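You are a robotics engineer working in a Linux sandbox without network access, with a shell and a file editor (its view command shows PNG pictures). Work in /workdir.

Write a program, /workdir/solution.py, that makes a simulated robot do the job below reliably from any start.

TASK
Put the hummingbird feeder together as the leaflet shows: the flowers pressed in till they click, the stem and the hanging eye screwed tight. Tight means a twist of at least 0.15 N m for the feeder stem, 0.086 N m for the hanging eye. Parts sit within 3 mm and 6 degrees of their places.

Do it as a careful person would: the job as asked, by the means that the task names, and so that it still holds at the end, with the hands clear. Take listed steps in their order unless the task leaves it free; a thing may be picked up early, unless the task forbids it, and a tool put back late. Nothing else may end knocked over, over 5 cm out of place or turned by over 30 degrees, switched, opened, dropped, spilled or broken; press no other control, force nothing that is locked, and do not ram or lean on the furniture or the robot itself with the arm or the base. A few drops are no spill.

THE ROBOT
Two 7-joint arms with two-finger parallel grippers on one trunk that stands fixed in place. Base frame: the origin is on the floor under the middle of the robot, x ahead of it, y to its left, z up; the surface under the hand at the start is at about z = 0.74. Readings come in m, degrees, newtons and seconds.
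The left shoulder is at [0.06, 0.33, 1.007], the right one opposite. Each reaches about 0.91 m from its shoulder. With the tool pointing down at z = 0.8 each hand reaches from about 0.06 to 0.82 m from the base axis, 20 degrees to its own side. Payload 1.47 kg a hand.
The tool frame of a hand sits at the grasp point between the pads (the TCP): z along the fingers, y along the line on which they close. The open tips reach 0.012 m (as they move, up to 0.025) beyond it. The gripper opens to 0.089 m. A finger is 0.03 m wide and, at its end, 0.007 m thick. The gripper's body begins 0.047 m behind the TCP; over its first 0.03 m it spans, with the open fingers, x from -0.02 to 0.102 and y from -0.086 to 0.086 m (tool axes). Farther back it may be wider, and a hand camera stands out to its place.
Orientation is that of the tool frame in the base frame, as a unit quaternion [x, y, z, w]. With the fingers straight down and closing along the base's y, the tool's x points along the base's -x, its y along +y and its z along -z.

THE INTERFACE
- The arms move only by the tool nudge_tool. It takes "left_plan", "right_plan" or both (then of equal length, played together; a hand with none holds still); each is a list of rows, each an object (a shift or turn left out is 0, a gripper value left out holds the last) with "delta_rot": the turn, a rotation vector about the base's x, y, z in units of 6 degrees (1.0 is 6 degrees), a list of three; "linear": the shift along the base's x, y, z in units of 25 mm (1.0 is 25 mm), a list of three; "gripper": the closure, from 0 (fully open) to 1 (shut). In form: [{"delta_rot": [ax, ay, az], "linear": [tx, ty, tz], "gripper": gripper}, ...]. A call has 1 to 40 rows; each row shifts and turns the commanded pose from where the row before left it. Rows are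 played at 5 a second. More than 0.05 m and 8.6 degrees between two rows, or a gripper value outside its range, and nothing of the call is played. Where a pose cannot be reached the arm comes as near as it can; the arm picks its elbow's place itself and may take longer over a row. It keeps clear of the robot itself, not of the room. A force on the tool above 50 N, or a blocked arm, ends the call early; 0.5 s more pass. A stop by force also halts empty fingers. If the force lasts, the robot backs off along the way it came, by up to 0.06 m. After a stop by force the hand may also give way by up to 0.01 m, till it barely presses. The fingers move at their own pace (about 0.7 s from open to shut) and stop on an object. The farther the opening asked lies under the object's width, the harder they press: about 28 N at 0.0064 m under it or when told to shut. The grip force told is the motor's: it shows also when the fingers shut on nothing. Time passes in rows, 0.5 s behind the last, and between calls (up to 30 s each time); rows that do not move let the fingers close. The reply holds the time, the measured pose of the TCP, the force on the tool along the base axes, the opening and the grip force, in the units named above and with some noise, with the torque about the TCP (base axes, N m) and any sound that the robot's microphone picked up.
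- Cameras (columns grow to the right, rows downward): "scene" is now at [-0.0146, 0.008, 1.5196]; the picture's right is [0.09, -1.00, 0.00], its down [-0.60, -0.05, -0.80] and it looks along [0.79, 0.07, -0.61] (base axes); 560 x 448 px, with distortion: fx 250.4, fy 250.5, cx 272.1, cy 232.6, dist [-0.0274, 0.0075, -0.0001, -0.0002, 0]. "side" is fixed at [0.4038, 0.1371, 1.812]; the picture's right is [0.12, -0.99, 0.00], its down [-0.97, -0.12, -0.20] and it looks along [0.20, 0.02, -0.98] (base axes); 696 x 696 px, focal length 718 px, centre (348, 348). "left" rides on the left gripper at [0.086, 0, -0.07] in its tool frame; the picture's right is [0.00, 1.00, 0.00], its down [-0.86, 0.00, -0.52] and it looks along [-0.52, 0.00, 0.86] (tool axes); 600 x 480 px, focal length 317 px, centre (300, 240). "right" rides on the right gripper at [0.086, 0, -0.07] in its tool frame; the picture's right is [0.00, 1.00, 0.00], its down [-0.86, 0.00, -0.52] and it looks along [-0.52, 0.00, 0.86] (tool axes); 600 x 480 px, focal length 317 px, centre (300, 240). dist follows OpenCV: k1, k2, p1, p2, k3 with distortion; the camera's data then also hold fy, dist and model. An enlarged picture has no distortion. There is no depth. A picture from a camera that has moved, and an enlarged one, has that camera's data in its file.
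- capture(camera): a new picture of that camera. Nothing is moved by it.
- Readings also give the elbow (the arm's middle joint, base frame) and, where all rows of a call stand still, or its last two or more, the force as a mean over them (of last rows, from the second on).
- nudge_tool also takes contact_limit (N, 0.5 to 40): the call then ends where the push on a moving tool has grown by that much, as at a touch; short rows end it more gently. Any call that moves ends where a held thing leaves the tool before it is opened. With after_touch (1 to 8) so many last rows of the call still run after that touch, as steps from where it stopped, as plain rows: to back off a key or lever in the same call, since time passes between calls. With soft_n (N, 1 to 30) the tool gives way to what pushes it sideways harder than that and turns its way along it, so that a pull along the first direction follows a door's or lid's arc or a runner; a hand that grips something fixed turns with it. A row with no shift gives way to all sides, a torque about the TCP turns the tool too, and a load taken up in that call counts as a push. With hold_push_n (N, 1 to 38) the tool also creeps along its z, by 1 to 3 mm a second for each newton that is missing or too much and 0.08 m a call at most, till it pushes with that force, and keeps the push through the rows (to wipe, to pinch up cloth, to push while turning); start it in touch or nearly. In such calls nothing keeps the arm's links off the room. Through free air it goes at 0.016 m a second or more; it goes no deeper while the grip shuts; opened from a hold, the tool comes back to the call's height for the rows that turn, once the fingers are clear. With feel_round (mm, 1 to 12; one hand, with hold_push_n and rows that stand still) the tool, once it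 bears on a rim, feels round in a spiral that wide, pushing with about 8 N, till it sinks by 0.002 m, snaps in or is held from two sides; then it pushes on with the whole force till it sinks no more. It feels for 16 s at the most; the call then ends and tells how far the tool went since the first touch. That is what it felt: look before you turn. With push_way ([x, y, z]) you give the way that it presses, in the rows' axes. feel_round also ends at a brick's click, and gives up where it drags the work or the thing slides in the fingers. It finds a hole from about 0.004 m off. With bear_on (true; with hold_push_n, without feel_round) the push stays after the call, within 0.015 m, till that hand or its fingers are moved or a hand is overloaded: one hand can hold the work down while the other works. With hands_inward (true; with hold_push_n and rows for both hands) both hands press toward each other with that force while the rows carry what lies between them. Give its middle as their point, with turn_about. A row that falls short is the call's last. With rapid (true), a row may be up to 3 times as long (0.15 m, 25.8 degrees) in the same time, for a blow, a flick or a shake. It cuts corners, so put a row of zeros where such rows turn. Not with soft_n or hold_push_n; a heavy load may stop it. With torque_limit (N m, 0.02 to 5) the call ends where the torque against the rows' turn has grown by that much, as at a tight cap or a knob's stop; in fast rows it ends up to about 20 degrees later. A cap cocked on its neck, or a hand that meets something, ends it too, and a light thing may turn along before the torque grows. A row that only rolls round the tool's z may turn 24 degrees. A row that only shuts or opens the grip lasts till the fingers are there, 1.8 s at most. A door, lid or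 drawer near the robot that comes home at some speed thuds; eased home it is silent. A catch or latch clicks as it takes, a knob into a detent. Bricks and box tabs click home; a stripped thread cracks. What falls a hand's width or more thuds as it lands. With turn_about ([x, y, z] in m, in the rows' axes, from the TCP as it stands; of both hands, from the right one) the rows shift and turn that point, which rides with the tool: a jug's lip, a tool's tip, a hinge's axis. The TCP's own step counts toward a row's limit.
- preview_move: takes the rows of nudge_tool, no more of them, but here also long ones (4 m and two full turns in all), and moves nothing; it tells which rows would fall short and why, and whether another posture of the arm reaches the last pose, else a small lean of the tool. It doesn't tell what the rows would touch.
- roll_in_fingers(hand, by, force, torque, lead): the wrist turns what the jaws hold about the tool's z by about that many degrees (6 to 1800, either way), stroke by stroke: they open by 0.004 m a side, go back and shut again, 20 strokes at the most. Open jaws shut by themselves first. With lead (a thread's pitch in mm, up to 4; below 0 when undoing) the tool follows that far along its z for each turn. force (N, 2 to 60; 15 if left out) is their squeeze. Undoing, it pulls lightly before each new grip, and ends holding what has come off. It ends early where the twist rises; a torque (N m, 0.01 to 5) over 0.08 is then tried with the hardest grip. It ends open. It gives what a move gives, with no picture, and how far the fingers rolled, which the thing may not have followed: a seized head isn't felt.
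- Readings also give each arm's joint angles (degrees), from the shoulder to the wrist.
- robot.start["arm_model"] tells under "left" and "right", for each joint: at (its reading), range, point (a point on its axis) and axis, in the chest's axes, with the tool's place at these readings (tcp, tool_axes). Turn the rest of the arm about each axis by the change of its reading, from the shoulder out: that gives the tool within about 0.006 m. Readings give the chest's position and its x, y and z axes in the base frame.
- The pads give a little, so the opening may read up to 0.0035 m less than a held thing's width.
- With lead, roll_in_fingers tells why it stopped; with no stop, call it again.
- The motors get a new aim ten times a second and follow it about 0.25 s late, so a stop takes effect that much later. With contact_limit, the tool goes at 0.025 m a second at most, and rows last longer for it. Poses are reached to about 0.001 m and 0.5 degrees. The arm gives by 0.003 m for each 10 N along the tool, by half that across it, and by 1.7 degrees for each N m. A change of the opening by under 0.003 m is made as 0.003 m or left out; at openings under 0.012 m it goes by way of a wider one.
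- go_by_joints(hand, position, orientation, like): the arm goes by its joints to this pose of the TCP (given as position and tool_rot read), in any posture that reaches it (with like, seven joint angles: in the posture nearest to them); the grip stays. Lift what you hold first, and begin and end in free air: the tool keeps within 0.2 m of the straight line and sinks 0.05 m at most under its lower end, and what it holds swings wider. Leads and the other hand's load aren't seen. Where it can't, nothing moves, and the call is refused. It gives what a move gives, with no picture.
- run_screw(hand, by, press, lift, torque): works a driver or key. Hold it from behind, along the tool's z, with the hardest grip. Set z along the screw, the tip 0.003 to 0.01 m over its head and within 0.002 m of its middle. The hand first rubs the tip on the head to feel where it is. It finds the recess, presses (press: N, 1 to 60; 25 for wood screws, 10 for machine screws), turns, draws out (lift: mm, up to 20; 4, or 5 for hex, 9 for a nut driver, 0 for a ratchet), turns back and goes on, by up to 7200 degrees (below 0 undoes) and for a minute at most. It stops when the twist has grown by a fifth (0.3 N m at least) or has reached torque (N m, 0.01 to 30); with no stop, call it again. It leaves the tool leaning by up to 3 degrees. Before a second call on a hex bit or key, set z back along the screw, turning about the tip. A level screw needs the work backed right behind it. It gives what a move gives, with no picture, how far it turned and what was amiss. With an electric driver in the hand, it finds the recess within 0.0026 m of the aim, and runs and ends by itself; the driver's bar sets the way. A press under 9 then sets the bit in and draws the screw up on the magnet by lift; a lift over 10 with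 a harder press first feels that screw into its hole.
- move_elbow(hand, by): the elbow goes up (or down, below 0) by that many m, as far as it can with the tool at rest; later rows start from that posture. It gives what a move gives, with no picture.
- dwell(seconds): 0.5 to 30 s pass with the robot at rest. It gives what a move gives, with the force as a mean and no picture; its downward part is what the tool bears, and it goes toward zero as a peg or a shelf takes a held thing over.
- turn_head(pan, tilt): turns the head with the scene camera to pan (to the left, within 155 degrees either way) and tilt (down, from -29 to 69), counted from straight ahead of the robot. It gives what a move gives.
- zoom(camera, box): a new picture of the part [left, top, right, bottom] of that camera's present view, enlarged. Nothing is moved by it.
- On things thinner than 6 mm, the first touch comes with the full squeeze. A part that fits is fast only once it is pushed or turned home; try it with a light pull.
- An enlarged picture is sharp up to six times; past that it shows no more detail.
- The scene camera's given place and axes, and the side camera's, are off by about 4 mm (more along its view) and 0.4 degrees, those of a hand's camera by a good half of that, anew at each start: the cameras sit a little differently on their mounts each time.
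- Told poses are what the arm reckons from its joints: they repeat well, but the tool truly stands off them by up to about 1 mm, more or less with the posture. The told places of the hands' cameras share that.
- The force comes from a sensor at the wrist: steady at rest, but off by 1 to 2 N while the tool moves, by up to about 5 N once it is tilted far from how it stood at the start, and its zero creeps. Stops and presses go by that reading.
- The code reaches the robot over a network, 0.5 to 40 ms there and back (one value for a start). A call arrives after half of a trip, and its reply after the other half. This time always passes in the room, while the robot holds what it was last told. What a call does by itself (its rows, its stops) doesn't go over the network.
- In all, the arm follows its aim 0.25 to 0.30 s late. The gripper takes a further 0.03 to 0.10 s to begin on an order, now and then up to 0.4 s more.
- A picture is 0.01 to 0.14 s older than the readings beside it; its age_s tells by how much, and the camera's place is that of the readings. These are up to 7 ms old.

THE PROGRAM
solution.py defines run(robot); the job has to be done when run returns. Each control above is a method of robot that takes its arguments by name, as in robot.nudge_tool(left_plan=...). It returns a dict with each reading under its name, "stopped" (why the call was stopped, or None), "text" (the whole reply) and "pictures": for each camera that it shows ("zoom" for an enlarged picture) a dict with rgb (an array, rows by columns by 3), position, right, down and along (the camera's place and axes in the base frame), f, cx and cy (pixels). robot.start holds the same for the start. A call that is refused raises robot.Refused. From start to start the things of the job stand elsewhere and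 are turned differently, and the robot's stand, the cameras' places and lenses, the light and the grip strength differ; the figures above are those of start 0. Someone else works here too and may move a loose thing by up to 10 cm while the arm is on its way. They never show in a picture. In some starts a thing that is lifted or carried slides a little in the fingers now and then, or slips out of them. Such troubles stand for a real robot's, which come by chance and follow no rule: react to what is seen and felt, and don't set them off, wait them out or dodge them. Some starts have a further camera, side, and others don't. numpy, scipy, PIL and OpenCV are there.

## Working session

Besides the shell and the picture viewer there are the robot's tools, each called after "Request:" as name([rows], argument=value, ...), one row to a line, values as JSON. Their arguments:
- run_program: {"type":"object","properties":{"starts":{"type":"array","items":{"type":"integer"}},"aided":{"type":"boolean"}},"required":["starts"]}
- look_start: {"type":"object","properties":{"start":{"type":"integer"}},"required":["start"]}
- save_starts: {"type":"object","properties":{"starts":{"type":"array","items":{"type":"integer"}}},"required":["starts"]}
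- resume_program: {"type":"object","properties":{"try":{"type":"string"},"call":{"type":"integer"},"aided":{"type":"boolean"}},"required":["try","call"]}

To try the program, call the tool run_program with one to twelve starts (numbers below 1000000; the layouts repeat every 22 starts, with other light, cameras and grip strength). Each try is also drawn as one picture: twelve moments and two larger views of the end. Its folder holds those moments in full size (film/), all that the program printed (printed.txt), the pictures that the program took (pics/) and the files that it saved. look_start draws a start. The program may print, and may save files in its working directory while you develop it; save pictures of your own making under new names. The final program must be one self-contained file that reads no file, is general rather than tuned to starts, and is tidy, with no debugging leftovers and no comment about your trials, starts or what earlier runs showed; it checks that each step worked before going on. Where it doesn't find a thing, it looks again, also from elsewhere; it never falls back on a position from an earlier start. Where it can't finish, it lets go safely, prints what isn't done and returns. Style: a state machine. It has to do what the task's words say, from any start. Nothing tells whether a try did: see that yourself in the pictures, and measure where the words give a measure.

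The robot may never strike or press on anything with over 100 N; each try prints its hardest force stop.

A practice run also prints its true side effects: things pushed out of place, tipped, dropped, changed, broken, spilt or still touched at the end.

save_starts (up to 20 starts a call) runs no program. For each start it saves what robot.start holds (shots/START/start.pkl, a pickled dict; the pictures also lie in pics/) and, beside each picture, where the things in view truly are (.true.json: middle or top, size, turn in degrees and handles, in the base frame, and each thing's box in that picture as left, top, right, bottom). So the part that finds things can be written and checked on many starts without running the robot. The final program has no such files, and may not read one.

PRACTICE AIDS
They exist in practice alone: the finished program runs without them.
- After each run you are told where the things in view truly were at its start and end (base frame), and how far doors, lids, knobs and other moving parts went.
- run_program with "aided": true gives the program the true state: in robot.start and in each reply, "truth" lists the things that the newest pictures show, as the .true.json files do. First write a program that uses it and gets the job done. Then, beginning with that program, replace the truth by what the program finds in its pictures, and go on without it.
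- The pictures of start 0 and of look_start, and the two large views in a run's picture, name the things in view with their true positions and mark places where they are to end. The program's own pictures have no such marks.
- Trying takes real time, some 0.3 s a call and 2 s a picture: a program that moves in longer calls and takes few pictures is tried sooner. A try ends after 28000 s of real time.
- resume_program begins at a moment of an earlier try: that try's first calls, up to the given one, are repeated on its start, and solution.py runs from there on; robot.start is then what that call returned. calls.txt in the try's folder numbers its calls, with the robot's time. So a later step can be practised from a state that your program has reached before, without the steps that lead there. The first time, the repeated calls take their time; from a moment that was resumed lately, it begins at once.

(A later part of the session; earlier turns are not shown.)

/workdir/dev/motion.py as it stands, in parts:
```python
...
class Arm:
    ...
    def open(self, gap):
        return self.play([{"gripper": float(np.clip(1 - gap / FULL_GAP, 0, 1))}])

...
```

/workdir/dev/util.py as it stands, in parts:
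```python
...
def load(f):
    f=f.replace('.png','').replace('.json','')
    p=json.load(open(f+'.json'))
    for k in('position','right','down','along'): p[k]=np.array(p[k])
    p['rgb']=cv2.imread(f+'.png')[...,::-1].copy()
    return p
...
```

Request:
run_program(starts=[44,45,46,47,48,49,50,51,52,53,54,55], aided=true)

```text
start 44: the program ran to its end; ended at 704 s after 491 calls; force stops 0; side effects: none; picture: runs/029_start44/film.png
truly, at the start (base frame, m): feeder basin middle [0.663, 0.133, 0.778], turned -88.0 degrees; feeder cover middle [0.654, 0.436, 0.755], turned -80.0 degrees; ant moat middle [0.813, -0.096, 0.753], turned -86.0 degrees; moat seal middle [0.705, -0.142, 0.744], turned -108.0 degrees; feeder flower middle [0.565, -0.013, 0.757], turned -83.0 degrees; feeder flower middle [0.573, -0.077, 0.757], turned -83.0 degrees; feeder flower middle [0.58, -0.14, 0.757], turned -83.0 degrees; feeder flower middle [0.629, -0.006, 0.757], turned -83.0 degrees; feeder flower middle [0.636, -0.069, 0.757], turned -83.0 degrees; feeder flower middle [0.644, -0.133, 0.757], turned -83.0 degrees; feeder stem middle [0.804, 0.016, 0.791], turned -55.0 degrees; hanging eye middle [0.814, -0.166, 0.764], turned -123.0 degrees; flower block middle [0.605, -0.073, 0.749], turned -83.0 degrees
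truly, at the end (base frame, m): feeder basin middle [0.663, 0.128, 0.778], turned -152.0 degrees; feeder cover middle [0.663, 0.127, 0.789], turned -173.0 degrees; ant moat middle [0.663, 0.128, 0.876], turned -62.0 degrees; moat seal middle [0.663, 0.128, 0.89], turned -87.0 degrees; feeder flower middle [0.697, 0.083, 0.785], turned -114.0 degrees; feeder flower middle [0.684, 0.179, 0.785], turned -124.0 degrees; feeder flower middle [0.641, 0.076, 0.785], turned 174.0 degrees; feeder flower middle [0.629, 0.172, 0.785], turned -3.0 degrees; feeder flower middle [0.607, 0.12, 0.785], turned -106.0 degrees; feeder flower middle [0.718, 0.134, 0.785], turned -77.0 degrees; feeder stem middle [0.663, 0.128, 0.855], turned -34.0 degrees; hanging eye middle [0.663, 0.128, 0.918], turned -143.0 degrees

start 45: the program ran to its end; ended at 979 s after 671 calls; force stops 0; side effects: none; picture: runs/029_start45/film.png
truly, at the start (base frame, m): feeder basin middle [0.651, 0.167, 0.778], turned -84.0 degrees; feeder cover middle [0.633, 0.433, 0.755], turned -81.0 degrees; ant moat middle [0.756, -0.095, 0.753], turned -93.0 degrees; moat seal middle [0.745, -0.177, 0.744], turned -88.0 degrees; feeder flower middle [0.603, 0.018, 0.757], turned -87.0 degrees; feeder flower middle [0.606, -0.046, 0.757], turned -87.0 degrees; feeder flower middle [0.609, -0.11, 0.757], turned -87.0 degrees; feeder flower middle [0.667, 0.021, 0.757], turned -87.0 degrees; feeder flower middle [0.67, -0.043, 0.757], turned -87.0 degrees; feeder flower middle [0.673, -0.107, 0.757], turned -87.0 degrees; feeder stem middle [0.795, -0.016, 0.791], turned -99.0 degrees; hanging eye middle [0.856, -0.172, 0.764], turned -86.0 degrees; flower block middle [0.638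, -0.044, 0.749], turned -87.0 degrees
truly, at the end (base frame, m): feeder basin middle [0.615, 0.184, 0.778], turned -108.0 degrees; feeder cover middle [0.614, 0.184, 0.789], turned -133.0 degrees; ant moat middle [0.615, 0.184, 0.876], turned -77.0 degrees; moat seal middle [0.615, 0.184, 0.89], turned -58.0 degrees; feeder flower middle [0.669, 0.172, 0.785], turned -37.0 degrees; feeder flower middle [0.598, 0.238, 0.785], turned -32.0 degrees; feeder flower middle [0.631, 0.131, 0.785], turned -153.0 degrees; feeder flower middle [0.56, 0.197, 0.785], turned 0.0 degrees; feeder flower middle [0.576, 0.143, 0.785], turned 78.0 degrees; feeder flower middle [0.652, 0.225, 0.785], turned -43.0 degrees; feeder stem middle [0.615, 0.184, 0.855], turned -66.0 degrees; hanging eye middle [0.615, 0.184, 0.918], turned 58.0 degrees

start 46: the program ran to its end; ended at 822 s after 597 calls; force stops 0; side effects: none; picture: runs/029_start46/film.png
truly, at the start (base frame, m): feeder basin middle [0.719, 0.16, 0.778], turned -96.0 degrees; feeder cover middle [0.726, 0.426, 0.755], turned -71.0 degrees; ant moat middle [0.808, -0.087, 0.753], turned -73.0 degrees; moat seal middle [0.755, -0.183, 0.744], turned -94.0 degrees; feeder flower middle [0.597, -0.061, 0.757], turned -79.0 degrees; feeder flower middle [0.61, -0.124, 0.757], turned -79.0 degrees; feeder flower middle [0.622, -0.187, 0.757], turned -79.0 degrees; feeder flower middle [0.66, -0.049, 0.757], turned -79.0 degrees; feeder flower middle [0.672, -0.112, 0.757], turned -79.0 degrees; feeder flower middle [0.685, -0.174, 0.757], turned -79.0 degrees; feeder stem middle [0.79, -0.015, 0.791], turned -99.0 degrees; hanging eye middle [0.809, -0.216, 0.764], turned -60.0 degrees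; flower block middle [0.641, -0.118, 0.749], turned -79.0 degrees
truly, at the end (base frame, m): feeder basin middle [0.645, 0.161, 0.778], turned -140.0 degrees; feeder cover middle [0.644, 0.161, 0.789], turned -136.0 degrees; ant moat middle [0.645, 0.161, 0.876], turned -107.0 degrees; moat seal middle [0.644, 0.161, 0.89], turned -100.0 degrees; feeder flower middle [0.63, 0.215, 0.785], turned -112.0 degrees; feeder flower middle [0.59, 0.176, 0.785], turned -97.0 degrees; feeder flower middle [0.698, 0.146, 0.785], turned -26.0 degrees; feeder flower middle [0.658, 0.107, 0.785], turned -117.0 degrees; feeder flower middle [0.604, 0.122, 0.785], turned -85.0 degrees; feeder flower middle [0.684, 0.2, 0.785], turned -102.0 degrees; feeder stem middle [0.645, 0.161, 0.855], turned -41.0 degrees; hanging eye middle [0.645, 0.161, 0.918], turned 17.0 degrees

start 47: the program ran to its end; ended at 762 s after 555 calls; force stops 0; side effects: none; picture: runs/029_start47/film.png
truly, at the start (base frame, m): feeder basin middle [0.7, 0.166, 0.778], turned -82.0 degrees; feeder cover middle [0.643, 0.418, 0.755], turned -79.0 degrees; ant moat middle [0.782, -0.103, 0.753], turned -119.0 degrees; moat seal middle [0.762, -0.171, 0.744], turned -114.0 degrees; feeder flower middle [0.604, 0.019, 0.757], turned -94.0 degrees; feeder flower middle [0.6, -0.044, 0.757], turned -94.0 degrees; feeder flower middle [0.596, -0.108, 0.757], turned -94.0 degrees; feeder flower middle [0.668, 0.015, 0.757], turned -94.0 degrees; feeder flower middle [0.664, -0.048, 0.757], turned -94.0 degrees; feeder flower middle [0.66, -0.112, 0.757], turned -94.0 degrees; feeder stem middle [0.78, 0.005, 0.791], turned -97.0 degrees; hanging eye middle [0.764, -0.238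, 0.764], turned -69.0 degrees; flower block middle [0.632, -0.046, 0.749], turned -94.0 degrees
truly, at the end (base frame, m): feeder basin middle [0.662, 0.202, 0.778], turned -174.0 degrees; feeder cover middle [0.661, 0.203, 0.789], turned 167.0 degrees; ant moat middle [0.662, 0.202, 0.876], turned -168.0 degrees; moat seal middle [0.662, 0.202, 0.89], turned -145.0 degrees; feeder flower middle [0.678, 0.149, 0.785], turned -149.0 degrees; feeder flower middle [0.7, 0.244, 0.785], turned -99.0 degrees; feeder flower middle [0.623, 0.162, 0.785], turned 140.0 degrees; feeder flower middle [0.645, 0.256, 0.785], turned -81.0 degrees; feeder flower middle [0.716, 0.19, 0.785], turned -98.0 degrees; feeder flower middle [0.607, 0.215, 0.785], turned 150.0 degrees; feeder stem middle [0.662, 0.202, 0.855], turned -98.0 degrees; hanging eye middle [0.662, 0.202, 0.918], turned -5.0 degrees

start 48: the program ran to its end; ended at 798 s after 572 calls; force stops 0; side effects: none; picture: runs/029_start48/film.png
truly, at the start (base frame, m): feeder basin middle [0.7, 0.157, 0.778], turned -88.0 degrees; feeder cover middle [0.669, 0.437, 0.755], turned -75.0 degrees; ant moat middle [0.758, -0.058, 0.753], turned -73.0 degrees; moat seal middle [0.739, -0.199, 0.744], turned -98.0 degrees; feeder flower middle [0.592, -0.027, 0.757], turned -89.0 degrees; feeder flower middle [0.594, -0.091, 0.757], turned -89.0 degrees; feeder flower middle [0.595, -0.155, 0.757], turned -89.0 degrees; feeder flower middle [0.656, -0.026, 0.757], turned -89.0 degrees; feeder flower middle [0.658, -0.09, 0.757], turned -89.0 degrees; feeder flower middle [0.659, -0.154, 0.757], turned -89.0 degrees; feeder stem middle [0.77, 0.019, 0.791], turned -61.0 degrees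; hanging eye middle [0.796, -0.15, 0.764], turned -77.0 degrees; flower block middle [0.626, -0.09, 0.749], turned -89.0 degrees
truly, at the end (base frame, m): feeder basin middle [0.654, 0.19, 0.778], turned -123.0 degrees; feeder cover middle [0.653, 0.19, 0.789], turned -134.0 degrees; ant moat middle [0.654, 0.19, 0.876], turned -67.0 degrees; moat seal middle [0.654, 0.191, 0.89], turned -66.0 degrees; feeder flower middle [0.708, 0.176, 0.785], turned -55.0 degrees; feeder flower middle [0.638, 0.243, 0.785], turned -51.0 degrees; feeder flower middle [0.599, 0.203, 0.785], turned -38.0 degrees; feeder flower middle [0.614, 0.15, 0.785], turned -157.0 degrees; feeder flower middle [0.692, 0.23, 0.785], turned -142.0 degrees; feeder flower middle [0.668, 0.136, 0.785], turned -85.0 degrees; feeder stem middle [0.654, 0.19, 0.855], turned -5.0 degrees; hanging eye middle [0.654, 0.19, 0.918], turned 59.0 degrees

start 49: the program ran to its end; ended at 822 s after 610 calls; force stops 0; side effects: none; picture: runs/029_start49/film.png
truly, at the start (base frame, m): feeder basin middle [0.721, 0.145, 0.778], turned -97.0 degrees; feeder cover middle [0.663, 0.421, 0.755], turned -123.0 degrees; ant moat middle [0.819, -0.018, 0.753], turned -59.0 degrees; moat seal middle [0.736, -0.105, 0.744], turned -120.0 degrees; feeder flower middle [0.606, -0.025, 0.757], turned -99.0 degrees; feeder flower middle [0.596, -0.088, 0.757], turned -99.0 degrees; feeder flower middle [0.587, -0.152, 0.757], turned -99.0 degrees; feeder flower middle [0.669, -0.035, 0.757], turned -99.0 degrees; feeder flower middle [0.66, -0.098, 0.757], turned -99.0 degrees; feeder flower middle [0.65, -0.161, 0.757], turned -99.0 degrees; feeder stem middle [0.883, 0.075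, 0.791], turned -103.0 degrees; hanging eye middle [0.715, -0.227, 0.764], turned -121.0 degrees; flower block middle [0.628, -0.093, 0.749], turned -99.0 degrees
truly, at the end (base frame, m): feeder basin middle [0.648, 0.169, 0.778], turned -117.0 degrees; feeder cover middle [0.647, 0.169, 0.789], turned -164.0 degrees; ant moat middle [0.648, 0.169, 0.876], turned -49.0 degrees; moat seal middle [0.648, 0.17, 0.89], turned -93.0 degrees; feeder flower middle [0.688, 0.13, 0.785], turned -102.0 degrees; feeder flower middle [0.607, 0.208, 0.785], turned -49.0 degrees; feeder flower middle [0.593, 0.153, 0.785], turned -19.0 degrees; feeder flower middle [0.701, 0.185, 0.785], turned 6.0 degrees; feeder flower middle [0.634, 0.115, 0.785], turned -117.0 degrees; feeder flower middle [0.66, 0.224, 0.785], turned -26.0 degrees; feeder stem middle [0.648, 0.169, 0.855], turned -27.0 degrees; hanging eye middle [0.648, 0.169, 0.918], turned 57.0 degrees

start 50: the program ran to its end; ended at 698 s after 513 calls; force stops 0; side effects: none; picture: runs/029_start50/film.png
truly, at the start (base frame, m): feeder basin middle [0.665, 0.165, 0.778], turned -84.0 degrees; feeder cover middle [0.736, 0.403, 0.755], turned -94.0 degrees; ant moat middle [0.767, -0.103, 0.753], turned -90.0 degrees; moat seal middle [0.655, -0.216, 0.744], turned -97.0 degrees; feeder flower middle [0.588, 0.015, 0.757], turned -98.0 degrees; feeder flower middle [0.58, -0.048, 0.757], turned -98.0 degrees; feeder flower middle [0.571, -0.111, 0.757], turned -98.0 degrees; feeder flower middle [0.652, 0.007, 0.757], turned -98.0 degrees; feeder flower middle [0.643, -0.057, 0.757], turned -98.0 degrees; feeder flower middle [0.634, -0.12, 0.757], turned -98.0 degrees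; feeder stem middle [0.82, -0.004, 0.791], turned -89.0 degrees; hanging eye middle [0.763, -0.238, 0.764], turned -116.0 degrees; flower block middle [0.611, -0.052, 0.749], turned -98.0 degrees
truly, at the end (base frame, m): feeder basin middle [0.667, 0.163, 0.778], turned -103.0 degrees; feeder cover middle [0.666, 0.163, 0.789], turned -134.0 degrees; ant moat middle [0.667, 0.164, 0.876], turned -87.0 degrees; moat seal middle [0.667, 0.163, 0.89], turned -149.0 degrees; feeder flower middle [0.72, 0.149, 0.785], turned -99.0 degrees; feeder flower middle [0.612, 0.176, 0.785], turned -37.0 degrees; feeder flower middle [0.627, 0.122, 0.785], turned -157.0 degrees; feeder flower middle [0.705, 0.203, 0.785], turned -142.0 degrees; feeder flower middle [0.65, 0.216, 0.785], turned -80.0 degrees; feeder flower middle [0.681, 0.109, 0.785], turned -97.0 degrees; feeder stem middle [0.667, 0.163, 0.855], turned 2.0 degrees; hanging eye middle [0.667, 0.163, 0.918], turned 44.0 degrees

start 51: the program ran to its end; ended at 815 s after 581 calls; force stops 0; side effects: none; picture: runs/029_start51/film.png
truly, at the start (base frame, m): feeder basin middle [0.689, 0.142, 0.778], turned -80.0 degrees; feeder cover middle [0.765, 0.401, 0.755], turned -113.0 degrees; ant moat middle [0.804, -0.074, 0.753], turned -65.0 degrees; moat seal middle [0.739, -0.148, 0.744], turned -61.0 degrees; feeder flower middle [0.606, -0.035, 0.757], turned -116.0 degrees; feeder flower middle [0.577, -0.092, 0.757], turned -116.0 degrees; feeder flower middle [0.549, -0.15, 0.757], turned -116.0 degrees; feeder flower middle [0.663, -0.064, 0.757], turned -116.0 degrees; feeder flower middle [0.634, -0.121, 0.757], turned -116.0 degrees; feeder flower middle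 [0.606, -0.178, 0.757], turned -116.0 degrees; feeder stem middle [0.865, 0.067, 0.791], turned -111.0 degrees; hanging eye middle [0.897, -0.142, 0.764], turned -107.0 degrees; flower block middle [0.606, -0.107, 0.749], turned -116.0 degrees
truly, at the end (base frame, m): feeder basin middle [0.647, 0.165, 0.778], turned -93.0 degrees; feeder cover middle [0.646, 0.166, 0.789], turned -148.0 degrees; ant moat middle [0.647, 0.166, 0.876], turned -51.0 degrees; moat seal middle [0.647, 0.166, 0.89], turned -175.0 degrees; feeder flower middle [0.696, 0.139, 0.785], turned -159.0 degrees; feeder flower middle [0.597, 0.192, 0.785], turned -170.0 degrees; feeder flower middle [0.694, 0.195, 0.785], turned 170.0 degrees; feeder flower middle [0.599, 0.136, 0.785], turned -86.0 degrees; feeder flower middle [0.645, 0.222, 0.785], turned 165.0 degrees; feeder flower middle [0.648, 0.109, 0.785], turned -125.0 degrees; feeder stem middle [0.647, 0.165, 0.855], turned -45.0 degrees; hanging eye middle [0.647, 0.165, 0.918], turned 58.0 degrees; flower block middle [0.605, -0.106, 0.749], turned -116.0 degrees

start 52: the program ran to its end; ended at 723 s after 508 calls; force stops 0; side effects: none; picture: runs/029_start52/film.png
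truly, at the start (base frame, m): feeder basin middle [0.662, 0.152, 0.778], turned -102.0 degrees; feeder cover middle [0.685, 0.409, 0.755], turned -104.0 degrees; ant moat middle [0.758, -0.085, 0.753], turned -124.0 degrees; moat seal middle [0.743, -0.176, 0.744], turned -111.0 degrees; feeder flower middle [0.605, -0.022, 0.757], turned -99.0 degrees; feeder flower middle [0.594, -0.085, 0.757], turned -99.0 degrees; feeder flower middle [0.584, -0.148, 0.757], turned -99.0 degrees; feeder flower middle [0.668, -0.032, 0.757], turned -99.0 degrees; feeder flower middle [0.658, -0.096, 0.757], turned -99.0 degrees; feeder flower middle [0.647, -0.159, 0.757], turned -99.0 degrees; feeder stem middle [0.82, 0.087, 0.791], turned -112.0 degrees; hanging eye middle [0.833, -0.167, 0.764], turned -57.0 degrees; flower block middle [0.626, -0.09, 0.749], turned -99.0 degrees
truly, at the end (base frame, m): feeder basin middle [0.663, 0.152, 0.778], turned -108.0 degrees; feeder cover middle [0.663, 0.151, 0.789], turned -135.0 degrees; ant moat middle [0.664, 0.151, 0.876], turned -112.0 degrees; moat seal middle [0.664, 0.152, 0.89], turned -79.0 degrees; feeder flower middle [0.717, 0.137, 0.785], turned -29.0 degrees; feeder flower middle [0.608, 0.165, 0.785], turned -70.0 degrees; feeder flower middle [0.702, 0.191, 0.785], turned -150.0 degrees; feeder flower middle [0.623, 0.111, 0.785], turned -141.0 degrees; feeder flower middle [0.677, 0.097, 0.785], turned -90.0 degrees; feeder flower middle [0.648, 0.205, 0.785], turned -152.0 degrees; feeder stem middle [0.663, 0.152, 0.855], turned -38.0 degrees; hanging eye middle [0.663, 0.152, 0.918], turned 53.0 degrees

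start 53: the program ran to its end; ended at 750 s after 532 calls; force stops 0; side effects: none; picture: runs/029_start53/film.png
truly, at the start (base frame, m): feeder basin middle [0.7, 0.149, 0.778], turned -88.0 degrees; feeder cover middle [0.765, 0.385, 0.755], turned -89.0 degrees; ant moat middle [0.834, -0.111, 0.753], turned -74.0 degrees; moat seal middle [0.654, -0.222, 0.744], turned -93.0 degrees; feeder flower middle [0.618, -0.001, 0.757], turned -112.0 degrees; feeder flower middle [0.595, -0.06, 0.757], turned -112.0 degrees; feeder flower middle [0.571, -0.12, 0.757], turned -112.0 degrees; feeder flower middle [0.678, -0.025, 0.757], turned -112.0 degrees; feeder flower middle [0.654, -0.084, 0.757], turned -112.0 degrees; feeder flower middle [0.63, -0.144, 0.757], turned -112.0 degrees; feeder stem middle [0.792, 0.016, 0.791], turned -65.0 degrees; hanging eye middle [0.783, -0.233, 0.764], turned -107.0 degrees; flower block middle [0.624, -0.072, 0.749], turned -112.0 degrees
truly, at the end (base frame, m): feeder basin middle [0.65, 0.178, 0.778], turned -95.0 degrees; feeder cover middle [0.649, 0.177, 0.789], turned -114.0 degrees; ant moat middle [0.651, 0.178, 0.876], turned -58.0 degrees; moat seal middle [0.65, 0.177, 0.89], turned -46.0 degrees; feeder flower middle [0.705, 0.183, 0.785], turned -157.0 degrees; feeder flower middle [0.593, 0.171, 0.785], turned -157.0 degrees; feeder flower middle [0.626, 0.126, 0.785], turned -155.0 degrees; feeder flower middle [0.672, 0.228, 0.785], turned -110.0 degrees; feeder flower middle [0.616, 0.222, 0.785], turned -47.0 degrees; feeder flower middle [0.682, 0.132, 0.785], turned -94.0 degrees; feeder stem middle [0.65, 0.178, 0.855], turned 21.0 degrees; hanging eye middle [0.65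, 0.178, 0.918], turned 59.0 degrees

start 54: the program ran to its end; ended at 879 s after 637 calls; force stops 0; side effects: none; picture: runs/029_start54/film.png
truly, at the start (base frame, m): feeder basin middle [0.713, 0.169, 0.778], turned -90.0 degrees; feeder cover middle [0.705, 0.383, 0.755], turned -90.0 degrees; ant moat middle [0.816, -0.102, 0.753], turned -91.0 degrees; moat seal middle [0.745, -0.139, 0.744], turned -90.0 degrees; feeder flower middle [0.564, -0.017, 0.757], turned -64.0 degrees; feeder flower middle [0.593, -0.074, 0.757], turned -64.0 degrees; feeder flower middle [0.621, -0.132, 0.757], turned -64.0 degrees; feeder flower middle [0.622, 0.011, 0.757], turned -64.0 degrees; feeder flower middle [0.65, -0.046, 0.757], turned -64.0 degrees; feeder flower middle [0.679, -0.103, 0.757], turned -64.0 degrees; feeder stem middle [0.806, 0.05, 0.791], turned -65.0 degrees; hanging eye middle [0.796, -0.24, 0.764], turned -96.0 degrees; flower block middle [0.621, -0.06, 0.749], turned -64.0 degrees
truly, at the end (base frame, m): feeder basin middle [0.652, 0.191, 0.778], turned 116.0 degrees; feeder cover middle [0.652, 0.191, 0.789], turned 101.0 degrees; ant moat middle [0.653, 0.191, 0.876], turned -115.0 degrees; moat seal middle [0.653, 0.191, 0.89], turned -87.0 degrees; feeder flower middle [0.609, 0.154, 0.785], turned 157.0 degrees; feeder flower middle [0.663, 0.136, 0.785], turned 102.0 degrees; feeder flower middle [0.705, 0.173, 0.785], turned 118.0 degrees; feeder flower middle [0.694, 0.228, 0.785], turned 163.0 degrees; feeder flower middle [0.641, 0.246, 0.785], turned 103.0 degrees; feeder flower middle [0.599, 0.209, 0.785], turned 166.0 degrees; feeder stem middle [0.652, 0.191, 0.855], turned -137.0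 degrees; hanging eye middle [0.652, 0.191, 0.918], turned 22.0 degrees

start 55: the program ran to its end; ended at 749 s after 550 calls; force stops 0; side effects: none; picture: runs/029_start55/film.png
truly, at the start (base frame, m): feeder basin middle [0.68, 0.16, 0.778], turned -69.0 degrees; feeder cover middle [0.704, 0.42, 0.755], turned -105.0 degrees; ant moat middle [0.766, -0.086, 0.753], turned -92.0 degrees; moat seal middle [0.67, -0.222, 0.744], turned -117.0 degrees; feeder flower middle [0.557, -0.03, 0.757], turned -74.0 degrees; feeder flower middle [0.574, -0.092, 0.757], turned -74.0 degrees; feeder flower middle [0.592, -0.153, 0.757], turned -74.0 degrees; feeder flower middle [0.619, -0.013, 0.757], turned -74.0 degrees; feeder flower middle [0.636, -0.074, 0.757], turned -74.0 degrees; feeder flower middle [0.653, -0.136, 0.757], turned -74.0 degrees; feeder stem middle [0.832, 0.014, 0.791], turned -63.0 degrees; hanging eye middle [0.834, -0.058, 0.764], turned -72.0 degrees; flower block middle [0.605, -0.083, 0.749], turned -74.0 degrees
truly, at the end (base frame, m): feeder basin middle [0.674, 0.16, 0.778], turned 131.0 degrees; feeder cover middle [0.675, 0.16, 0.789], turned 71.0 degrees; ant moat middle [0.674, 0.161, 0.876], turned -91.0 degrees; moat seal middle [0.674, 0.16, 0.89], turned -148.0 degrees; feeder flower middle [0.729, 0.17, 0.785], turned 145.0 degrees; feeder flower middle [0.693, 0.213, 0.785], turned 99.0 degrees; feeder flower middle [0.638, 0.202, 0.785], turned 134.0 degrees; feeder flower middle [0.619, 0.149, 0.785], turned 142.0 degrees; feeder flower middle [0.711, 0.118, 0.785], turned 59.0 degrees; feeder flower middle [0.656, 0.107, 0.785], turned 167.0 degrees; feeder stem middle [0.674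, 0.16, 0.855], turned -134.0 degrees; hanging eye middle [0.674, 0.16, 0.918], turned 48.0 degrees
```

```bash
cd /workdir; python dev/sb.py 029; grep -h "twists" runs/029*/printed.txt | cut -c1-150
```

```text
== 029_start44
   The feeder is assembled.
== 029_start45
 n229-484 r24>0 !SLIP@253 s.82:90/90 DRAG@270 s.86:90/90 DRAG@285 s.84:90/90 DRAG@299 s.86:90/90 DRAG@314 s.81:90/90 DRAG@328 s.73:89/90 DRAG@342 s.80:90/90 DRAW@356 s.76:90/90 l40>0 l0>seat => ok
   The feeder is assembled.
== 029_start46
 n359-424 r20>seat !INSERT:_ant_moat_met_nothing_where@385 r20>seat => ok
   The feeder is assembled.
== 029_start47
   The feeder is assembled.
== 029_start48
   The feeder is assembled.
== 029_start49
 n252-390 l40>0 !SLIP@267 l48>0 l0>seat => ok
   The feeder is assembled.
== 029_start50
   The feeder is assembled.
== 029_start51
 n377-449 r0>0 l0>seat !SLIP@408 l0>seat => ok
   The feeder is assembled.
== 029_start52
   The feeder is assembled.
== 029_start53
   The feeder is assembled.
== 029_start54
 n0-60 l0>seat !SLIP@27 l0>seat => ok
 n409-474 r28>seat !INSERT:_ant_moat_met_nothing_where@429 r28>seat => ok
   The feeder is assembled.
== 029_start55
   The feeder is assembled.
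     twists (0.010 0.100 0.140 0.200 0.270) [1.10 -1.70 15.30]
     twists (0.030 0.040 0.070 0.080 0.090 0.120 0.130 0.150) [0.70 0.60 16.10]
     twists (0.020 0.020 0.050 0.060 0.050 0.120 0.150 0.130 0.210 0.230) [-0.30 -0.50 13.50]
     twists (0.060 0.080 0.070 0.110 0.100 0.140) [-3.10 -0.10 16.70]
     twists (0.190 0.200 0.130 0.130 0.100 0.090 0.060 0.150 0.180 0.160 0.250) [-0.30 -0.30 11.20]
     twists (0.130 0.160) [-2.10 0.40 15.80]
     twists (0.200 0.220 0.120 0.170 0.120 0.130 0.100 0.170 0.200 0.220 0.270) [0.40 -0.90 10.80]
     twists (0.070 0.090 0.120 0.110 0.160) [-4.20 0.90 16.80]
     twists (0.110 0.130 0.210 0.240) [0.10 0.00 14.70]
     twists (0.060 0.070 0.090 0.100 0.120 0.160) [-2.60 0.60 16.70]
     twists (0.030 0.060 0.140 0.210 0.280) [-0.80 -0.20 17.00]
     twists (0.060 0.100 0.080 0.080 0.120 0.140) [-2.40 0.50 16.20]
     twists (0.130 0.160 0.200 0.260) [-0.90 -1.10 15.60]
     twists (0.070 0.080 0.100 0.120 0.130 0.180) [-0.90 -0.50 15.90]
     twists (0.160 0.150 0.120 0.150 0.210 0.210 0.270) [1.50 -0.30 12.30]
     twists (0.070 0.090 0.100 0.120 0.130 0.160) [-0.40 1.10 16.10]
     twists (0.100 0.100 0.090 0.050 0.120 0.140 0.160 0.200 0.250) [-1.60 0.50 12.30]
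     twists (0.050 0.060 0.080 0.100 0.110 0.130 0.140) [-1.60 0.20 15.70]
     twists (0.180 0.190 0.250) [-0.50 -0.70 15.50]
     twists (0.060 0.090 0.080 0.120 0.120 0.150) [-2.30 0.80 17.00]
     twists (0.010 0.020 0.040 0.050 0.040 0.040 0.050 0.040 -0.010 0.030 0.060 0.060 0.050 0.050) [-3.90 2.90 18.20]
     twists (0.110 0.170 0.200 0.300) [-1.60 2.50 16.80]
     twists (0.030 0.050 0.080 0.110 0.160) [-0.30 -1.80 15.10]
     twists (0.090 0.120 0.140 0.180 0.210 0.130 0.130 0.110 0.090 0.070 0.140 0.190 0.220 0.220) [0.50 0.20 10.40]
     twists (0.120 0.130 0.120 0.100 0.080 0.150 0.160 0.240) [1.80 -1.30 11.20]
     twists (0.030 0.040 0.070 0.090 0.110 0.170) [0.70 0.00 14.70]
```

```bash
cd /workdir; cat > dev/t19.py <<'E'
import pickle,sys,numpy as np
from scipy.spatial.transform import Rotation as R
L=pickle.load(open('runs/'+sys.argv[1]+'/log.pkl','rb'))
idx=[i for i,e in enumerate(L) if 'tighten' in e['stack']]
idx=sorted(set(idx+[i-1 for i in idx]+[i+k for i in idx for k in (1,2)]))
for i in idx:
    e=L[i]
    if 'left_torque' not in e: continue
    T={t['name'].split()[-1]:t['yaw'] for t in e.get('truth',[])}
    y=(R.from_quat(e['left_tool_rot'])*R.from_euler('x',np.pi)).as_euler('ZYX',degrees=True)[0]
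    print(e['n'],e['stack'][2:4],round(y,1),e['left_position'],e['left_contact_force'],e['left_torque'],e['left_finger_gap'],{k:T.get(k) for k in('basin','stem','eye')},e.get('heard',''))
E
python dev/t19.py 029_start46; python - <<'E'
import pickle,glob,collections
c=collections.Counter()
for d in glob.glob('/workdir/runs/029*'):
    for e in pickle.load(open(d+'/log.pkl','rb')):
        if e.get('heard'): c[(e['tag'],e['heard'])]+=1
print(c)
E
```

```text
343 ['roll', 'screw'] 70.6 [0.6406, 0.1602, 0.8731] [-0.8, 0.6, 1.0] [-0.06, -0.03, 0.03] 0.0233 {'basin': -92.0, 'stem': 15.0, 'eye': -60.0} 
344 ['bear_down', 'tighten'] 70.5 [0.6405, 0.1602, 0.8729] [-1.3, 1.3, 17.8] [0.01, 0.08, 0.01] 0.0233 {'basin': -92.0, 'stem': 15.0, 'eye': -60.0} 
345 ['tighten', 'screw'] 67.7 [0.6405, 0.1601, 0.8727] [-1.1, 0.0, 16.3] [0.06, -0.07, 0.19] 0.0233 {'basin': -92.0, 'stem': 13.0, 'eye': -60.0} 
346 ['tighten', 'screw'] 65.0 [0.6404, 0.1601, 0.8724] [-1.3, 0.7, 16.5] [0.0, -0.08, 0.2] 0.0237 {'basin': -92.0, 'stem': 12.0, 'eye': -60.0} 
347 ['tighten', 'screw'] 61.8 [0.6404, 0.1602, 0.8719] [0.2, -0.3, 15.3] [0.04, -0.05, 0.13] 0.0237 {'basin': -92.0, 'stem': 11.0, 'eye': -60.0} 
348 ['tighten', 'screw'] 58.7 [0.6405, 0.1597, 0.8711] [0.8, -0.7, 14.1] [0.04, -0.07, 0.13] 0.0237 {'basin': -92.0, 'stem': 11.0, 'eye': -60.0} 
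349 ['tighten', 'screw'] 55.6 [0.6405, 0.16, 0.8704] [-1.2, -0.8, 14.3] [0.05, -0.05, 0.1] 0.0237 {'basin': -92.0, 'stem': 11.0, 'eye': -60.0} 
350 ['tighten', 'screw'] 52.5 [0.6407, 0.16, 0.8697] [0.1, -0.7, 12.4] [-0.01, -0.07, 0.09] 0.0237 {'basin': -92.0, 'stem': 11.0, 'eye': -60.0} 
351 ['tighten', 'screw'] 49.5 [0.6406, 0.1599, 0.8692] [-0.3, 0.5, 12.0] [-0.02, -0.05, 0.06] 0.0237 {'basin': -92.0, 'stem': 11.0, 'eye': -60.0} 
352 ['tighten', 'screw'] 46.7 [0.6406, 0.1602, 0.8688] [0.1, -0.8, 11.8] [0.02, -0.09, 0.15] 0.0233 {'basin': -92.0, 'stem': 10.0, 'eye': -60.0} 
353 ['tighten', 'screw'] 43.9 [0.6402, 0.16, 0.8686] [0.8, -0.9, 11.0] [0.04, -0.04, 0.18] 0.0233 {'basin': -93.0, 'stem': 10.0, 'eye': -60.0} 
354 ['tighten', 'screw'] 40.7 [0.6401, 0.16, 0.8683] [0.9, -1.3, 10.6] [0.09, -0.03, 0.16] 0.0233 {'basin': -93.0, 'stem': 10.0, 'eye': -60.0} 
355 ['tighten', 'screw'] 38.1 [0.6402, 0.1601, 0.8681] [-0.3, -0.3, 11.2] [0.03, -0.05, 0.25] 0.0233 {'basin': -93.0, 'stem': 9.0, 'eye': -60.0} 
356 ['bear_down', 'tighten'] 37.7 [0.6401, 0.1602, 0.8681] [0.1, 0.0, 3.3] [-0.13, -0.19, 0.08] 0.0233 {'basin': -94.0, 'stem': 8.0, 'eye': -60.0} 
357 ['open', 'open_and_rise'] 37.2 [0.639, 0.1599, 0.866] [-0.3, 0.1, 0.6] [-0.02, -0.06, 0.01] 0.0326 {'basin': -94.0, 'stem': 8.0, 'eye': -60.0} 
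358 ['shift', 'open_and_rise'] 37.2 [0.6386, 0.1602, 0.8754] [-0.2, -0.2, 0.2] [0.03, -0.04, 0.0] 0.0326 {'basin': -94.0, 'stem': 8.0, 'eye': -60.0} 
585 ['roll', 'screw'] 22.5 [0.6391, 0.1585, 0.939] [-0.1, 0.2, 1.4] [-0.07, -0.07, -0.05] 0.0059 {'basin': -140.0, 'stem': -38.0, 'eye': 22.0} 
586 ['bear_down', 'tighten'] 22.7 [0.639, 0.1585, 0.9389] [-2.1, 0.9, 17.4] [-0.01, 0.21, -0.01] 0.0059 {'basin': -140.0, 'stem': -38.0, 'eye': 23.0} 
587 ['tighten', 'screw'] 19.9 [0.639, 0.1586, 0.9389] [-2.0, 0.9, 16.3] [-0.11, 0.16, 0.13] 0.0059 {'basin': -140.0, 'stem': -39.0, 'eye': 20.0} 
588 ['tighten', 'screw'] 17.1 [0.639, 0.1589, 0.9389] [-2.1, 0.4, 15.8] [-0.1, 0.16, 0.16] 0.0059 {'basin': -140.0, 'stem': -41.0, 'eye': 17.0} 
589 ['bear_down', 'tighten'] 16.8 [0.6395, 0.1592, 0.9391] [-0.9, 0.1, 3.7] [-0.1, -0.12, 0.03] 0.0059 {'basin': -140.0, 'stem': -41.0, 'eye': 17.0} 
590 ['open', 'open_and_rise'] 16.8 [0.639, 0.1584, 0.9374] [-0.1, 0.0, 0.4] [-0.01, -0.03, 0.02] 0.044 {'basin': -140.0, 'stem': -41.0, 'eye': 17.0} 
591 ['shift', 'open_and_rise'] 16.8 [0.6387, 0.1585, 0.9476] [-0.1, -0.1, 0.4] [0.01, -0.02, 0.02] 0.044 {'basin': -140.0, 'stem': -41.0, 'eye': 17.0} 
Counter({('PRESS', 'snap'): 70, ('INSERT', 'snap'): 2})
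```

```bash
cd /workdir; for s in 44 47 54 55; do python dev/t19.py 029_start$s | awk -F"[][]" '{print $1,$6,$8,$9}' | sed "s/'//g" | cut -c1-130; done
```

```text
282  -1.7, 0.6, 1.3 0.03, 0.0, -0.01  0.0232 {basin: -132.0, stem: 4.0, eye: -123.0} 
283  -2.9, 1.0, 17.8 0.04, 0.17, 0.0  0.0232 {basin: -132.0, stem: 4.0, eye: -123.0} 
284  -0.3, -0.1, 16.9 0.03, 0.11, 0.01  0.0232 {basin: -132.0, stem: 1.0, eye: -123.0} 
285  -0.1, -1.0, 17.1 0.01, 0.05, 0.1  0.0232 {basin: -132.0, stem: -2.0, eye: -123.0} 
286  0.5, -0.9, 16.6 0.0, 0.05, 0.14  0.0232 {basin: -132.0, stem: -5.0, eye: -123.0} 
287  0.6, -1.1, 16.3 0.0, 0.06, 0.2  0.0236 {basin: -132.0, stem: -7.0, eye: -123.0} 
288  1.1, -1.7, 15.3 0.0, 0.06, 0.27  0.0236 {basin: -133.0, stem: -9.0, eye: -123.0} 
289  0.8, -1.9, 3.2 -0.12, -0.09, 0.07  0.0236 {basin: -133.0, stem: -9.0, eye: -123.0} 
290  0.0, -0.2, -0.1 0.03, 0.0, -0.01  0.0324 {basin: -133.0, stem: -9.0, eye: -123.0} 
291  0.1, -0.1, 0.0 0.0, 0.02, 0.0  0.0324 {basin: -133.0, stem: -9.0, eye: -123.0} 
472  0.3, 0.3, 0.4 0.05, 0.04, 0.0  0.006 {basin: -152.0, stem: -28.0, eye: -119.0} 
473  0.9, 0.6, 16.1 0.1, 0.3, 0.01  0.006 {basin: -152.0, stem: -28.0, eye: -119.0} 
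474  -0.9, 0.8, 16.8 0.0, 0.36, 0.03  0.006 {basin: -152.0, stem: -28.0, eye: -122.0} 
475  0.9, 0.6, 16.5 -0.02, 0.31, 0.04  0.006 {basin: -152.0, stem: -28.0, eye: -124.0} 
476  0.8, 0.8, 16.2 -0.02, 0.29, 0.07  0.006 {basin: -152.0, stem: -29.0, eye: -128.0} 
477  -1.1, 1.3, 16.6 -0.05, 0.32, 0.08  0.006 {basin: -152.0, stem: -29.0, eye: -130.0} 
478  -0.9, 0.8, 16.9 0.05, 0.36, 0.09  0.006 {basin: -152.0, stem: -29.0, eye: -133.0} 
479  0.7, 0.7, 16.4 0.03, 0.28, 0.12  0.006 {basin: -152.0, stem: -31.0, eye: -136.0} 
480  1.0, 1.1, 16.4 0.0, 0.32, 0.13  0.006 {basin: -152.0, stem: -32.0, eye: -139.0} 
481  0.7, 0.6, 16.1 0.0, 0.31, 0.15  0.006 {basin: -152.0, stem: -33.0, eye: -142.0} 
482  1.6, 0.4, 3.0 0.03, -0.02, 0.06  0.006 {basin: -152.0, stem: -34.0, eye: -143.0} 
483  0.3, 0.1, 0.4 -0.01, 0.05, 0.0  0.044 {basin: -152.0, stem: -34.0, eye: -143.0} 
484  0.5, 0.3, 0.1 -0.05, 0.07, 0.0  0.044 {basin: -152.0, stem: -34.0, eye: -143.0} 
342  -0.6, 0.1, 0.5 0.04, -0.02, 0.07  0.0232 {basin: -100.0, stem: -17.0, eye: -69.0} 
343  -1.3, 0.5, 17.5 0.02, 0.09, 0.02  0.0232 {basin: -100.0, stem: -17.0, eye: -69.0} 
344  -1.3, 0.2, 16.7 -0.02, 0.03, 0.2  0.0236 {basin: -100.0, stem: -18.0, eye: -69.0} 
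345  -0.1, -1.1, 15.5 0.01, 0.02, 0.22  0.0236 {basin: -101.0, stem: -20.0, eye: -69.0} 
346  -0.3, -0.5, 15.2 -0.02, 0.02, 0.12  0.0236 {basin: -101.0, stem: -20.0, eye: -69.0} 
347  1.2, -0.9, 13.3 -0.05, 0.02, 0.17  0.0236 {basin: -101.0, stem: -20.0, eye: -69.0} 
348  1.4, -1.0, 13.6 -0.01, 0.03, 0.12  0.0236 {basin: -101.0, stem: -20.0, eye: -69.0} 
349  2.1, -1.3, 12.1 0.0, 0.0, 0.13  0.0236 {basin: -101.0, stem: -20.0, eye: -69.0} 
350  1.6, -1.3, 11.9 0.03, -0.05, 0.1  0.0236 {basin: -101.0, stem: -20.0, eye: -69.0} 
351  2.6, -1.2, 11.5 0.02, 0.03, 0.17  0.0232 {basin: -101.0, stem: -21.0, eye: -69.0} 
352  1.6, -1.3, 11.2 0.0, -0.01, 0.2  0.0232 {basin: -102.0, stem: -21.0, eye: -69.0} 
353  0.2, -1.8, 10.8 -0.03, -0.04, 0.22  0.0232 {basin: -102.0, stem: -22.0, eye: -69.0} 
354  0.4, -0.9, 10.8 0.01, 0.07, 0.27  0.0232 {basin: -104.0, stem: -24.0, eye: -69.0} 
355  0.9, -0.1, 3.0 0.01, -0.02, 0.13  0.0232 {basin: -105.0, stem: -25.0, eye: -69.0} 
356  0.0, -0.3, 0.0 0.03, 0.0, 0.01  0.0329 {basin: -105.0, stem: -25.0, eye: -69.0} 
357  -0.2, 0.0, 0.0 -0.01, -0.02, 0.0  0.0325 {basin: -105.0, stem: -25.0, eye: -69.0} 
540  -0.6, -1.3, 0.8 0.05, -0.08, 0.06  0.0059 {basin: -173.0, stem: -93.0, eye: 10.0} 
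541  -3.4, -0.7, 16.4 0.15, 0.17, 0.0  0.0059 {basin: -174.0, stem: -93.0, eye: 10.0} 
542  -3.5, 0.0, 16.4 0.12, 0.17, 0.07  0.0059 {basin: -174.0, stem: -93.0, eye: 7.0} 
543  -3.7, -0.2, 16.7 0.14, 0.18, 0.09  0.0059 {basin: -174.0, stem: -94.0, eye: 5.0} 
544  -3.3, -0.7, 16.5 0.05, 0.26, 0.12  0.0059 {basin: -174.0, stem: -95.0, eye: 2.0} 
545  -4.2, -0.5, 16.2 0.16, -0.01, 0.11  0.0059 {basin: -174.0, stem: -96.0, eye: -1.0} 
546  -4.2, 0.9, 16.8 0.13, 0.16, 0.16  0.0059 {basin: -174.0, stem: -98.0, eye: -4.0} 
547  -1.5, 0.6, 4.2 0.1, -0.15, 0.07  0.0059 {basin: -174.0, stem: -98.0, eye: -4.0} 
548  -0.3, -0.5, 0.0 0.07, -0.03, 0.0  0.044 {basin: -174.0, stem: -98.0, eye: -5.0} 
549  -0.1, -0.3, -0.2 0.04, 0.0, 0.0  0.044 {basin: -174.0, stem: -98.0, eye: -5.0} 
382  1.0, -0.6, 0.4 -0.03, 0.07, 0.01  0.0237 {basin: -164.0, stem: 3.0, eye: -96.0} 
383  0.8, -1.2, 15.7 0.1, 0.14, 0.01  0.023 {basin: -164.0, stem: 3.0, eye: -96.0} 
384  -1.1, -0.7, 17.5 0.16, 0.05, 0.01  0.023 {basin: -164.0, stem: 0.0, eye: -96.0} 
385  0.1, -0.3, 16.0 0.1, 0.09, 0.02  0.023 {basin: -164.0, stem: -3.0, eye: -96.0} 
386  -0.8, 0.8, 16.6 0.15, 0.05, 0.04  0.023 {basin: -164.0, stem: -6.0, eye: -96.0} 
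387  -3.2, 0.5, 17.0 0.14, 0.05, 0.05  0.023 {basin: -164.0, stem: -9.0, eye: -96.0} 
388  -3.2, 0.9, 17.3 0.14, 0.07, 0.04  0.023 {basin: -164.0, stem: -12.0, eye: -96.0} 
389  -3.3, 0.9, 17.3 0.09, 0.04, 0.04  0.023 {basin: -164.0, stem: -15.0, eye: -96.0} 
390  -3.8, 1.8, 17.6 0.1, 0.04, 0.05  0.023 {basin: -164.0, stem: -18.0, eye: -96.0} 
391  -3.1, 1.9, 18.0 0.1, 0.13, 0.04  0.023 {basin: -164.0, stem: -21.0, eye: -96.0} 
392  -3.4, 1.8, 17.8 0.14, 0.03, -0.01  0.023 {basin: -164.0, stem: -24.0, eye: -96.0} 
393  -3.9, 1.9, 17.8 0.11, 0.0, 0.03  0.023 {basin: -164.0, stem: -27.0, eye: -96.0} 
394  -4.3, 2.9, 17.8 0.08, -0.01, 0.06  0.023 {basin: -164.0, stem: -30.0, eye: -96.0} 
395  -4.5, 3.3, 18.1 0.06, -0.01, 0.06  0.023 {basin: -164.0, stem: -33.0, eye: -96.0} 
396  -4.6, 3.1, 18.2 0.04, -0.01, 0.05  0.023 {basin: -164.0, stem: -36.0, eye: -96.0} 
397  -3.9, 2.9, 18.2 0.04, 0.05, 0.05  0.023 {basin: -164.0, stem: -39.0, eye: -96.0} 
398  -2.0, 2.2, 4.4 -0.06, 0.0, 0.01  0.023 {basin: -164.0, stem: -39.0, eye: -96.0} 
399  -1.3, 2.2, 3.0 -0.03, -0.02, 0.02  0.023 {basin: -164.0, stem: -39.0, eye: -96.0} 
400  -0.3, 1.3, 1.3 -0.07, 0.07, -0.02  0.023 {basin: 167.0, stem: -76.0, eye: -96.0} 
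401  -2.9, 2.0, 17.5 -0.1, 0.07, 0.02  0.023 {basin: 167.0, stem: -76.0, eye: -96.0} 
402  -0.7, 2.1, 16.8 -0.1, -0.03, 0.11  0.023 {basin: 167.0, stem: -79.0, eye: -96.0} 
403  -0.7, 2.1, 16.8 -0.13, 0.01, 0.17  0.023 {basin: 167.0, stem: -82.0, eye: -96.0} 
404  -1.0, 1.8, 16.7 -0.06, 0.02, 0.2  0.023 {basin: 166.0, stem: -84.0, eye: -96.0} 
405  -1.6, 2.5, 16.8 -0.09, -0.01, 0.3  0.0237 {basin: 166.0, stem: -86.0, eye: -96.0} 
406  -0.3, 1.9, 3.2 0.04, -0.07, 0.1  0.0237 {basin: 166.0, stem: -86.0, eye: -96.0} 
407  0.3, 0.4, 0.3 -0.06, 0.05, 0.0  0.0323 {basin: 166.0, stem: -86.0, eye: -96.0} 
408  0.3, 0.2, 0.4 -0.04, 0.05, 0.0  0.0323 {basin: 166.0, stem: -86.0, eye: -96.0} 
622  0.6, -0.1, 0.1 -0.01, 0.0, -0.01  0.0061 {basin: 118.0, stem: -135.0, eye: 36.0} 
623  -3.2, 0.4, 17.5 0.07, 0.3, 0.01  0.0061 {basin: 118.0, stem: -135.0, eye: 36.0} 
624  -2.3, 0.0, 16.0 0.1, 0.25, 0.03  0.0061 {basin: 118.0, stem: -135.0, eye: 33.0} 
625  1.6, -1.1, 15.3 0.09, 0.24, 0.05  0.0061 {basin: 117.0, stem: -135.0, eye: 30.0} 
626  2.5, -1.5, 14.9 0.11, 0.18, 0.08  0.0061 {basin: 117.0, stem: -135.0, eye: 28.0} 
627  -0.9, -2.4, 15.7 0.16, 0.04, 0.11  0.0061 {basin: 117.0, stem: -135.0, eye: 25.0} 
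628  -0.3, -1.8, 15.1 0.21, -0.02, 0.16  0.0061 {basin: 117.0, stem: -136.0, eye: 23.0} 
629  -0.4, -1.0, 3.5 0.07, -0.11, 0.0  0.0061 {basin: 116.0, stem: -137.0, eye: 22.0} 
630  0.0, 0.4, 0.1 -0.07, 0.0, 0.0  0.0442 {basin: 116.0, stem: -137.0, eye: 22.0} 
631  -0.3, 0.2, 0.2 -0.03, -0.04, -0.01  0.0442 {basin: 116.0, stem: -137.0, eye: 22.0} 
319  0.3, -0.9, 0.6 -0.03, -0.02, -0.01  0.0236 {basin: -101.0, stem: 6.0, eye: -72.0} 
320  0.4, -1.2, 16.0 0.09, 0.05, -0.04  0.0236 {basin: -101.0, stem: 7.0, eye: -72.0} 
321  0.0, -0.9, 15.9 0.07, -0.03, 0.09  0.0236 {basin: -101.0, stem: 5.0, eye: -72.0} 
322  0.2, -0.7, 15.6 0.05, -0.05, 0.12  0.0232 {basin: -101.0, stem: 3.0, eye: -72.0} 
323  -2.1, -0.2, 16.6 0.01, -0.04, 0.14  0.0232 {basin: -101.0, stem: 2.0, eye: -72.0} 
324  -1.2, -0.9, 15.5 0.06, -0.04, 0.18  0.0232 {basin: -101.0, stem: 1.0, eye: -72.0} 
325  -2.7, 0.3, 15.9 0.05, -0.03, 0.21  0.0236 {basin: -101.0, stem: 0.0, eye: -72.0} 
326  1.0, -0.6, 13.5 0.05, -0.04, 0.13  0.0236 {basin: -101.0, stem: -1.0, eye: -72.0} 
327  -1.2, 0.1, 14.1 0.05, -0.06, 0.13  0.0236 {basin: -101.0, stem: -1.0, eye: -72.0} 
328  -0.2, -0.1, 13.3 0.05, 0.0, 0.11  0.0236 {basin: -101.0, stem: -1.0, eye: -72.0} 
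329  -0.3, -0.7, 12.6 0.06, -0.05, 0.09  0.0236 {basin: -101.0, stem: -1.0, eye: -72.0} 
330  -0.6, 0.5, 12.0 0.08, -0.03, 0.07  0.0236 {basin: -101.0, stem: -1.0, eye: -72.0} 
331  0.7, 0.6, 10.7 0.07, 0.01, 0.14  0.0232 {basin: -101.0, stem: -1.0, eye: -72.0} 
332  0.2, 0.3, 10.3 0.11, 0.02, 0.19  0.0232 {basin: -101.0, stem: -2.0, eye: -72.0} 
333  0.3, 0.0, 10.5 0.07, -0.05, 0.22  0.0232 {basin: -101.0, stem: -2.0, eye: -72.0} 
334  0.5, 0.2, 10.4 0.05, -0.02, 0.22  0.0232 {basin: -102.0, stem: -4.0, eye: -72.0} 
335  -0.6, 1.0, 4.0 0.0, 0.0, 0.08  0.0232 {basin: -103.0, stem: -4.0, eye: -72.0} 
336  0.2, 0.6, 2.8 0.02, -0.01, 0.06  0.0232 {basin: -103.0, stem: -4.0, eye: -72.0} 
337  0.5, -0.3, 0.6 0.02, 0.0, 0.08  0.0232 {basin: 150.0, stem: -112.0, eye: -72.0} 
338  1.1, -0.3, 16.7 0.0, 0.1, 0.06  0.0232 {basin: 150.0, stem: -112.0, eye: -72.0} 
339  1.2, -0.6, 15.4 -0.04, 0.02, 0.12  0.0236 {basin: 149.0, stem: -112.0, eye: -72.0} 
340  2.6, -0.9, 14.2 -0.03, 0.04, 0.13  0.0236 {basin: 149.0, stem: -112.0, eye: -72.0} 
341  2.9, -0.5, 13.2 -0.05, 0.0, 0.12  0.0236 {basin: 149.0, stem: -112.0, eye: -72.0} 
342  3.8, -1.3, 11.6 0.02, 0.04, 0.1  0.0232 {basin: 149.0, stem: -112.0, eye: -72.0} 
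343  3.7, -1.3, 10.5 -0.06, -0.02, 0.08  0.0232 {basin: 149.0, stem: -112.0, eye: -72.0} 
344  4.2, -1.3, 10.9 -0.02, 0.04, 0.15  0.0232 {basin: 148.0, stem: -113.0, eye: -72.0} 
345  1.8, -1.8, 11.2 0.05, 0.03, 0.16  0.0232 {basin: 148.0, stem: -114.0, eye: -72.0} 
346  1.8, -1.3, 11.2 -0.01, 0.03, 0.24  0.0232 {basin: 147.0, stem: -115.0, eye: -72.0} 
347  1.6, -1.2, 3.2 -0.02, -0.06, 0.02  0.0232 {basin: 147.0, stem: -115.0, eye: -72.0} 
348  0.1, -0.3, 0.2 0.04, 0.01, 0.0  0.0324 {basin: 147.0, stem: -115.0, eye: -72.0} 
349  0.1, -0.1, -0.1 0.02, 0.02, -0.01  0.0324 {basin: 147.0, stem: -115.0, eye: -72.0} 
534  -0.2, -0.3, 0.2 -0.01, 0.0, 0.03  0.006 {basin: 132.0, stem: -131.0, eye: 66.0} 
535  -1.5, 0.3, 16.7 0.02, 0.32, 0.0  0.006 {basin: 132.0, stem: -131.0, eye: 66.0} 
536  -1.7, 0.9, 16.9 -0.1, 0.29, 0.03  0.006 {basin: 132.0, stem: -131.0, eye: 63.0} 
537  -1.7, 0.8, 16.9 -0.09, 0.26, 0.04  0.006 {basin: 132.0, stem: -131.0, eye: 60.0} 
538  -1.6, 0.5, 16.8 -0.04, 0.3, 0.07  0.006 {basin: 132.0, stem: -131.0, eye: 57.0} 
539  -1.9, 0.4, 16.9 0.14, 0.26, 0.09  0.006 {basin: 132.0, stem: -131.0, eye: 54.0} 
540  0.4, 0.6, 16.1 -0.04, 0.27, 0.11  0.006 {basin: 132.0, stem: -132.0, eye: 51.0} 
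541  0.7, 0.0, 14.7 0.0, 0.09, 0.17  0.006 {basin: 131.0, stem: -133.0, eye: 49.0} 
542  1.6, -0.1, 3.3 0.09, -0.02, 0.02  0.006 {basin: 131.0, stem: -134.0, eye: 48.0} 
543  0.1, 0.2, 0.0 -0.02, 0.02, -0.01  0.044 {basin: 131.0, stem: -134.0, eye: 48.0} 
544  0.3, -0.2, 0.1 0.03, 0.04, 0.0  0.044 {basin: 131.0, stem: -134.0, eye: 48.0} 
```

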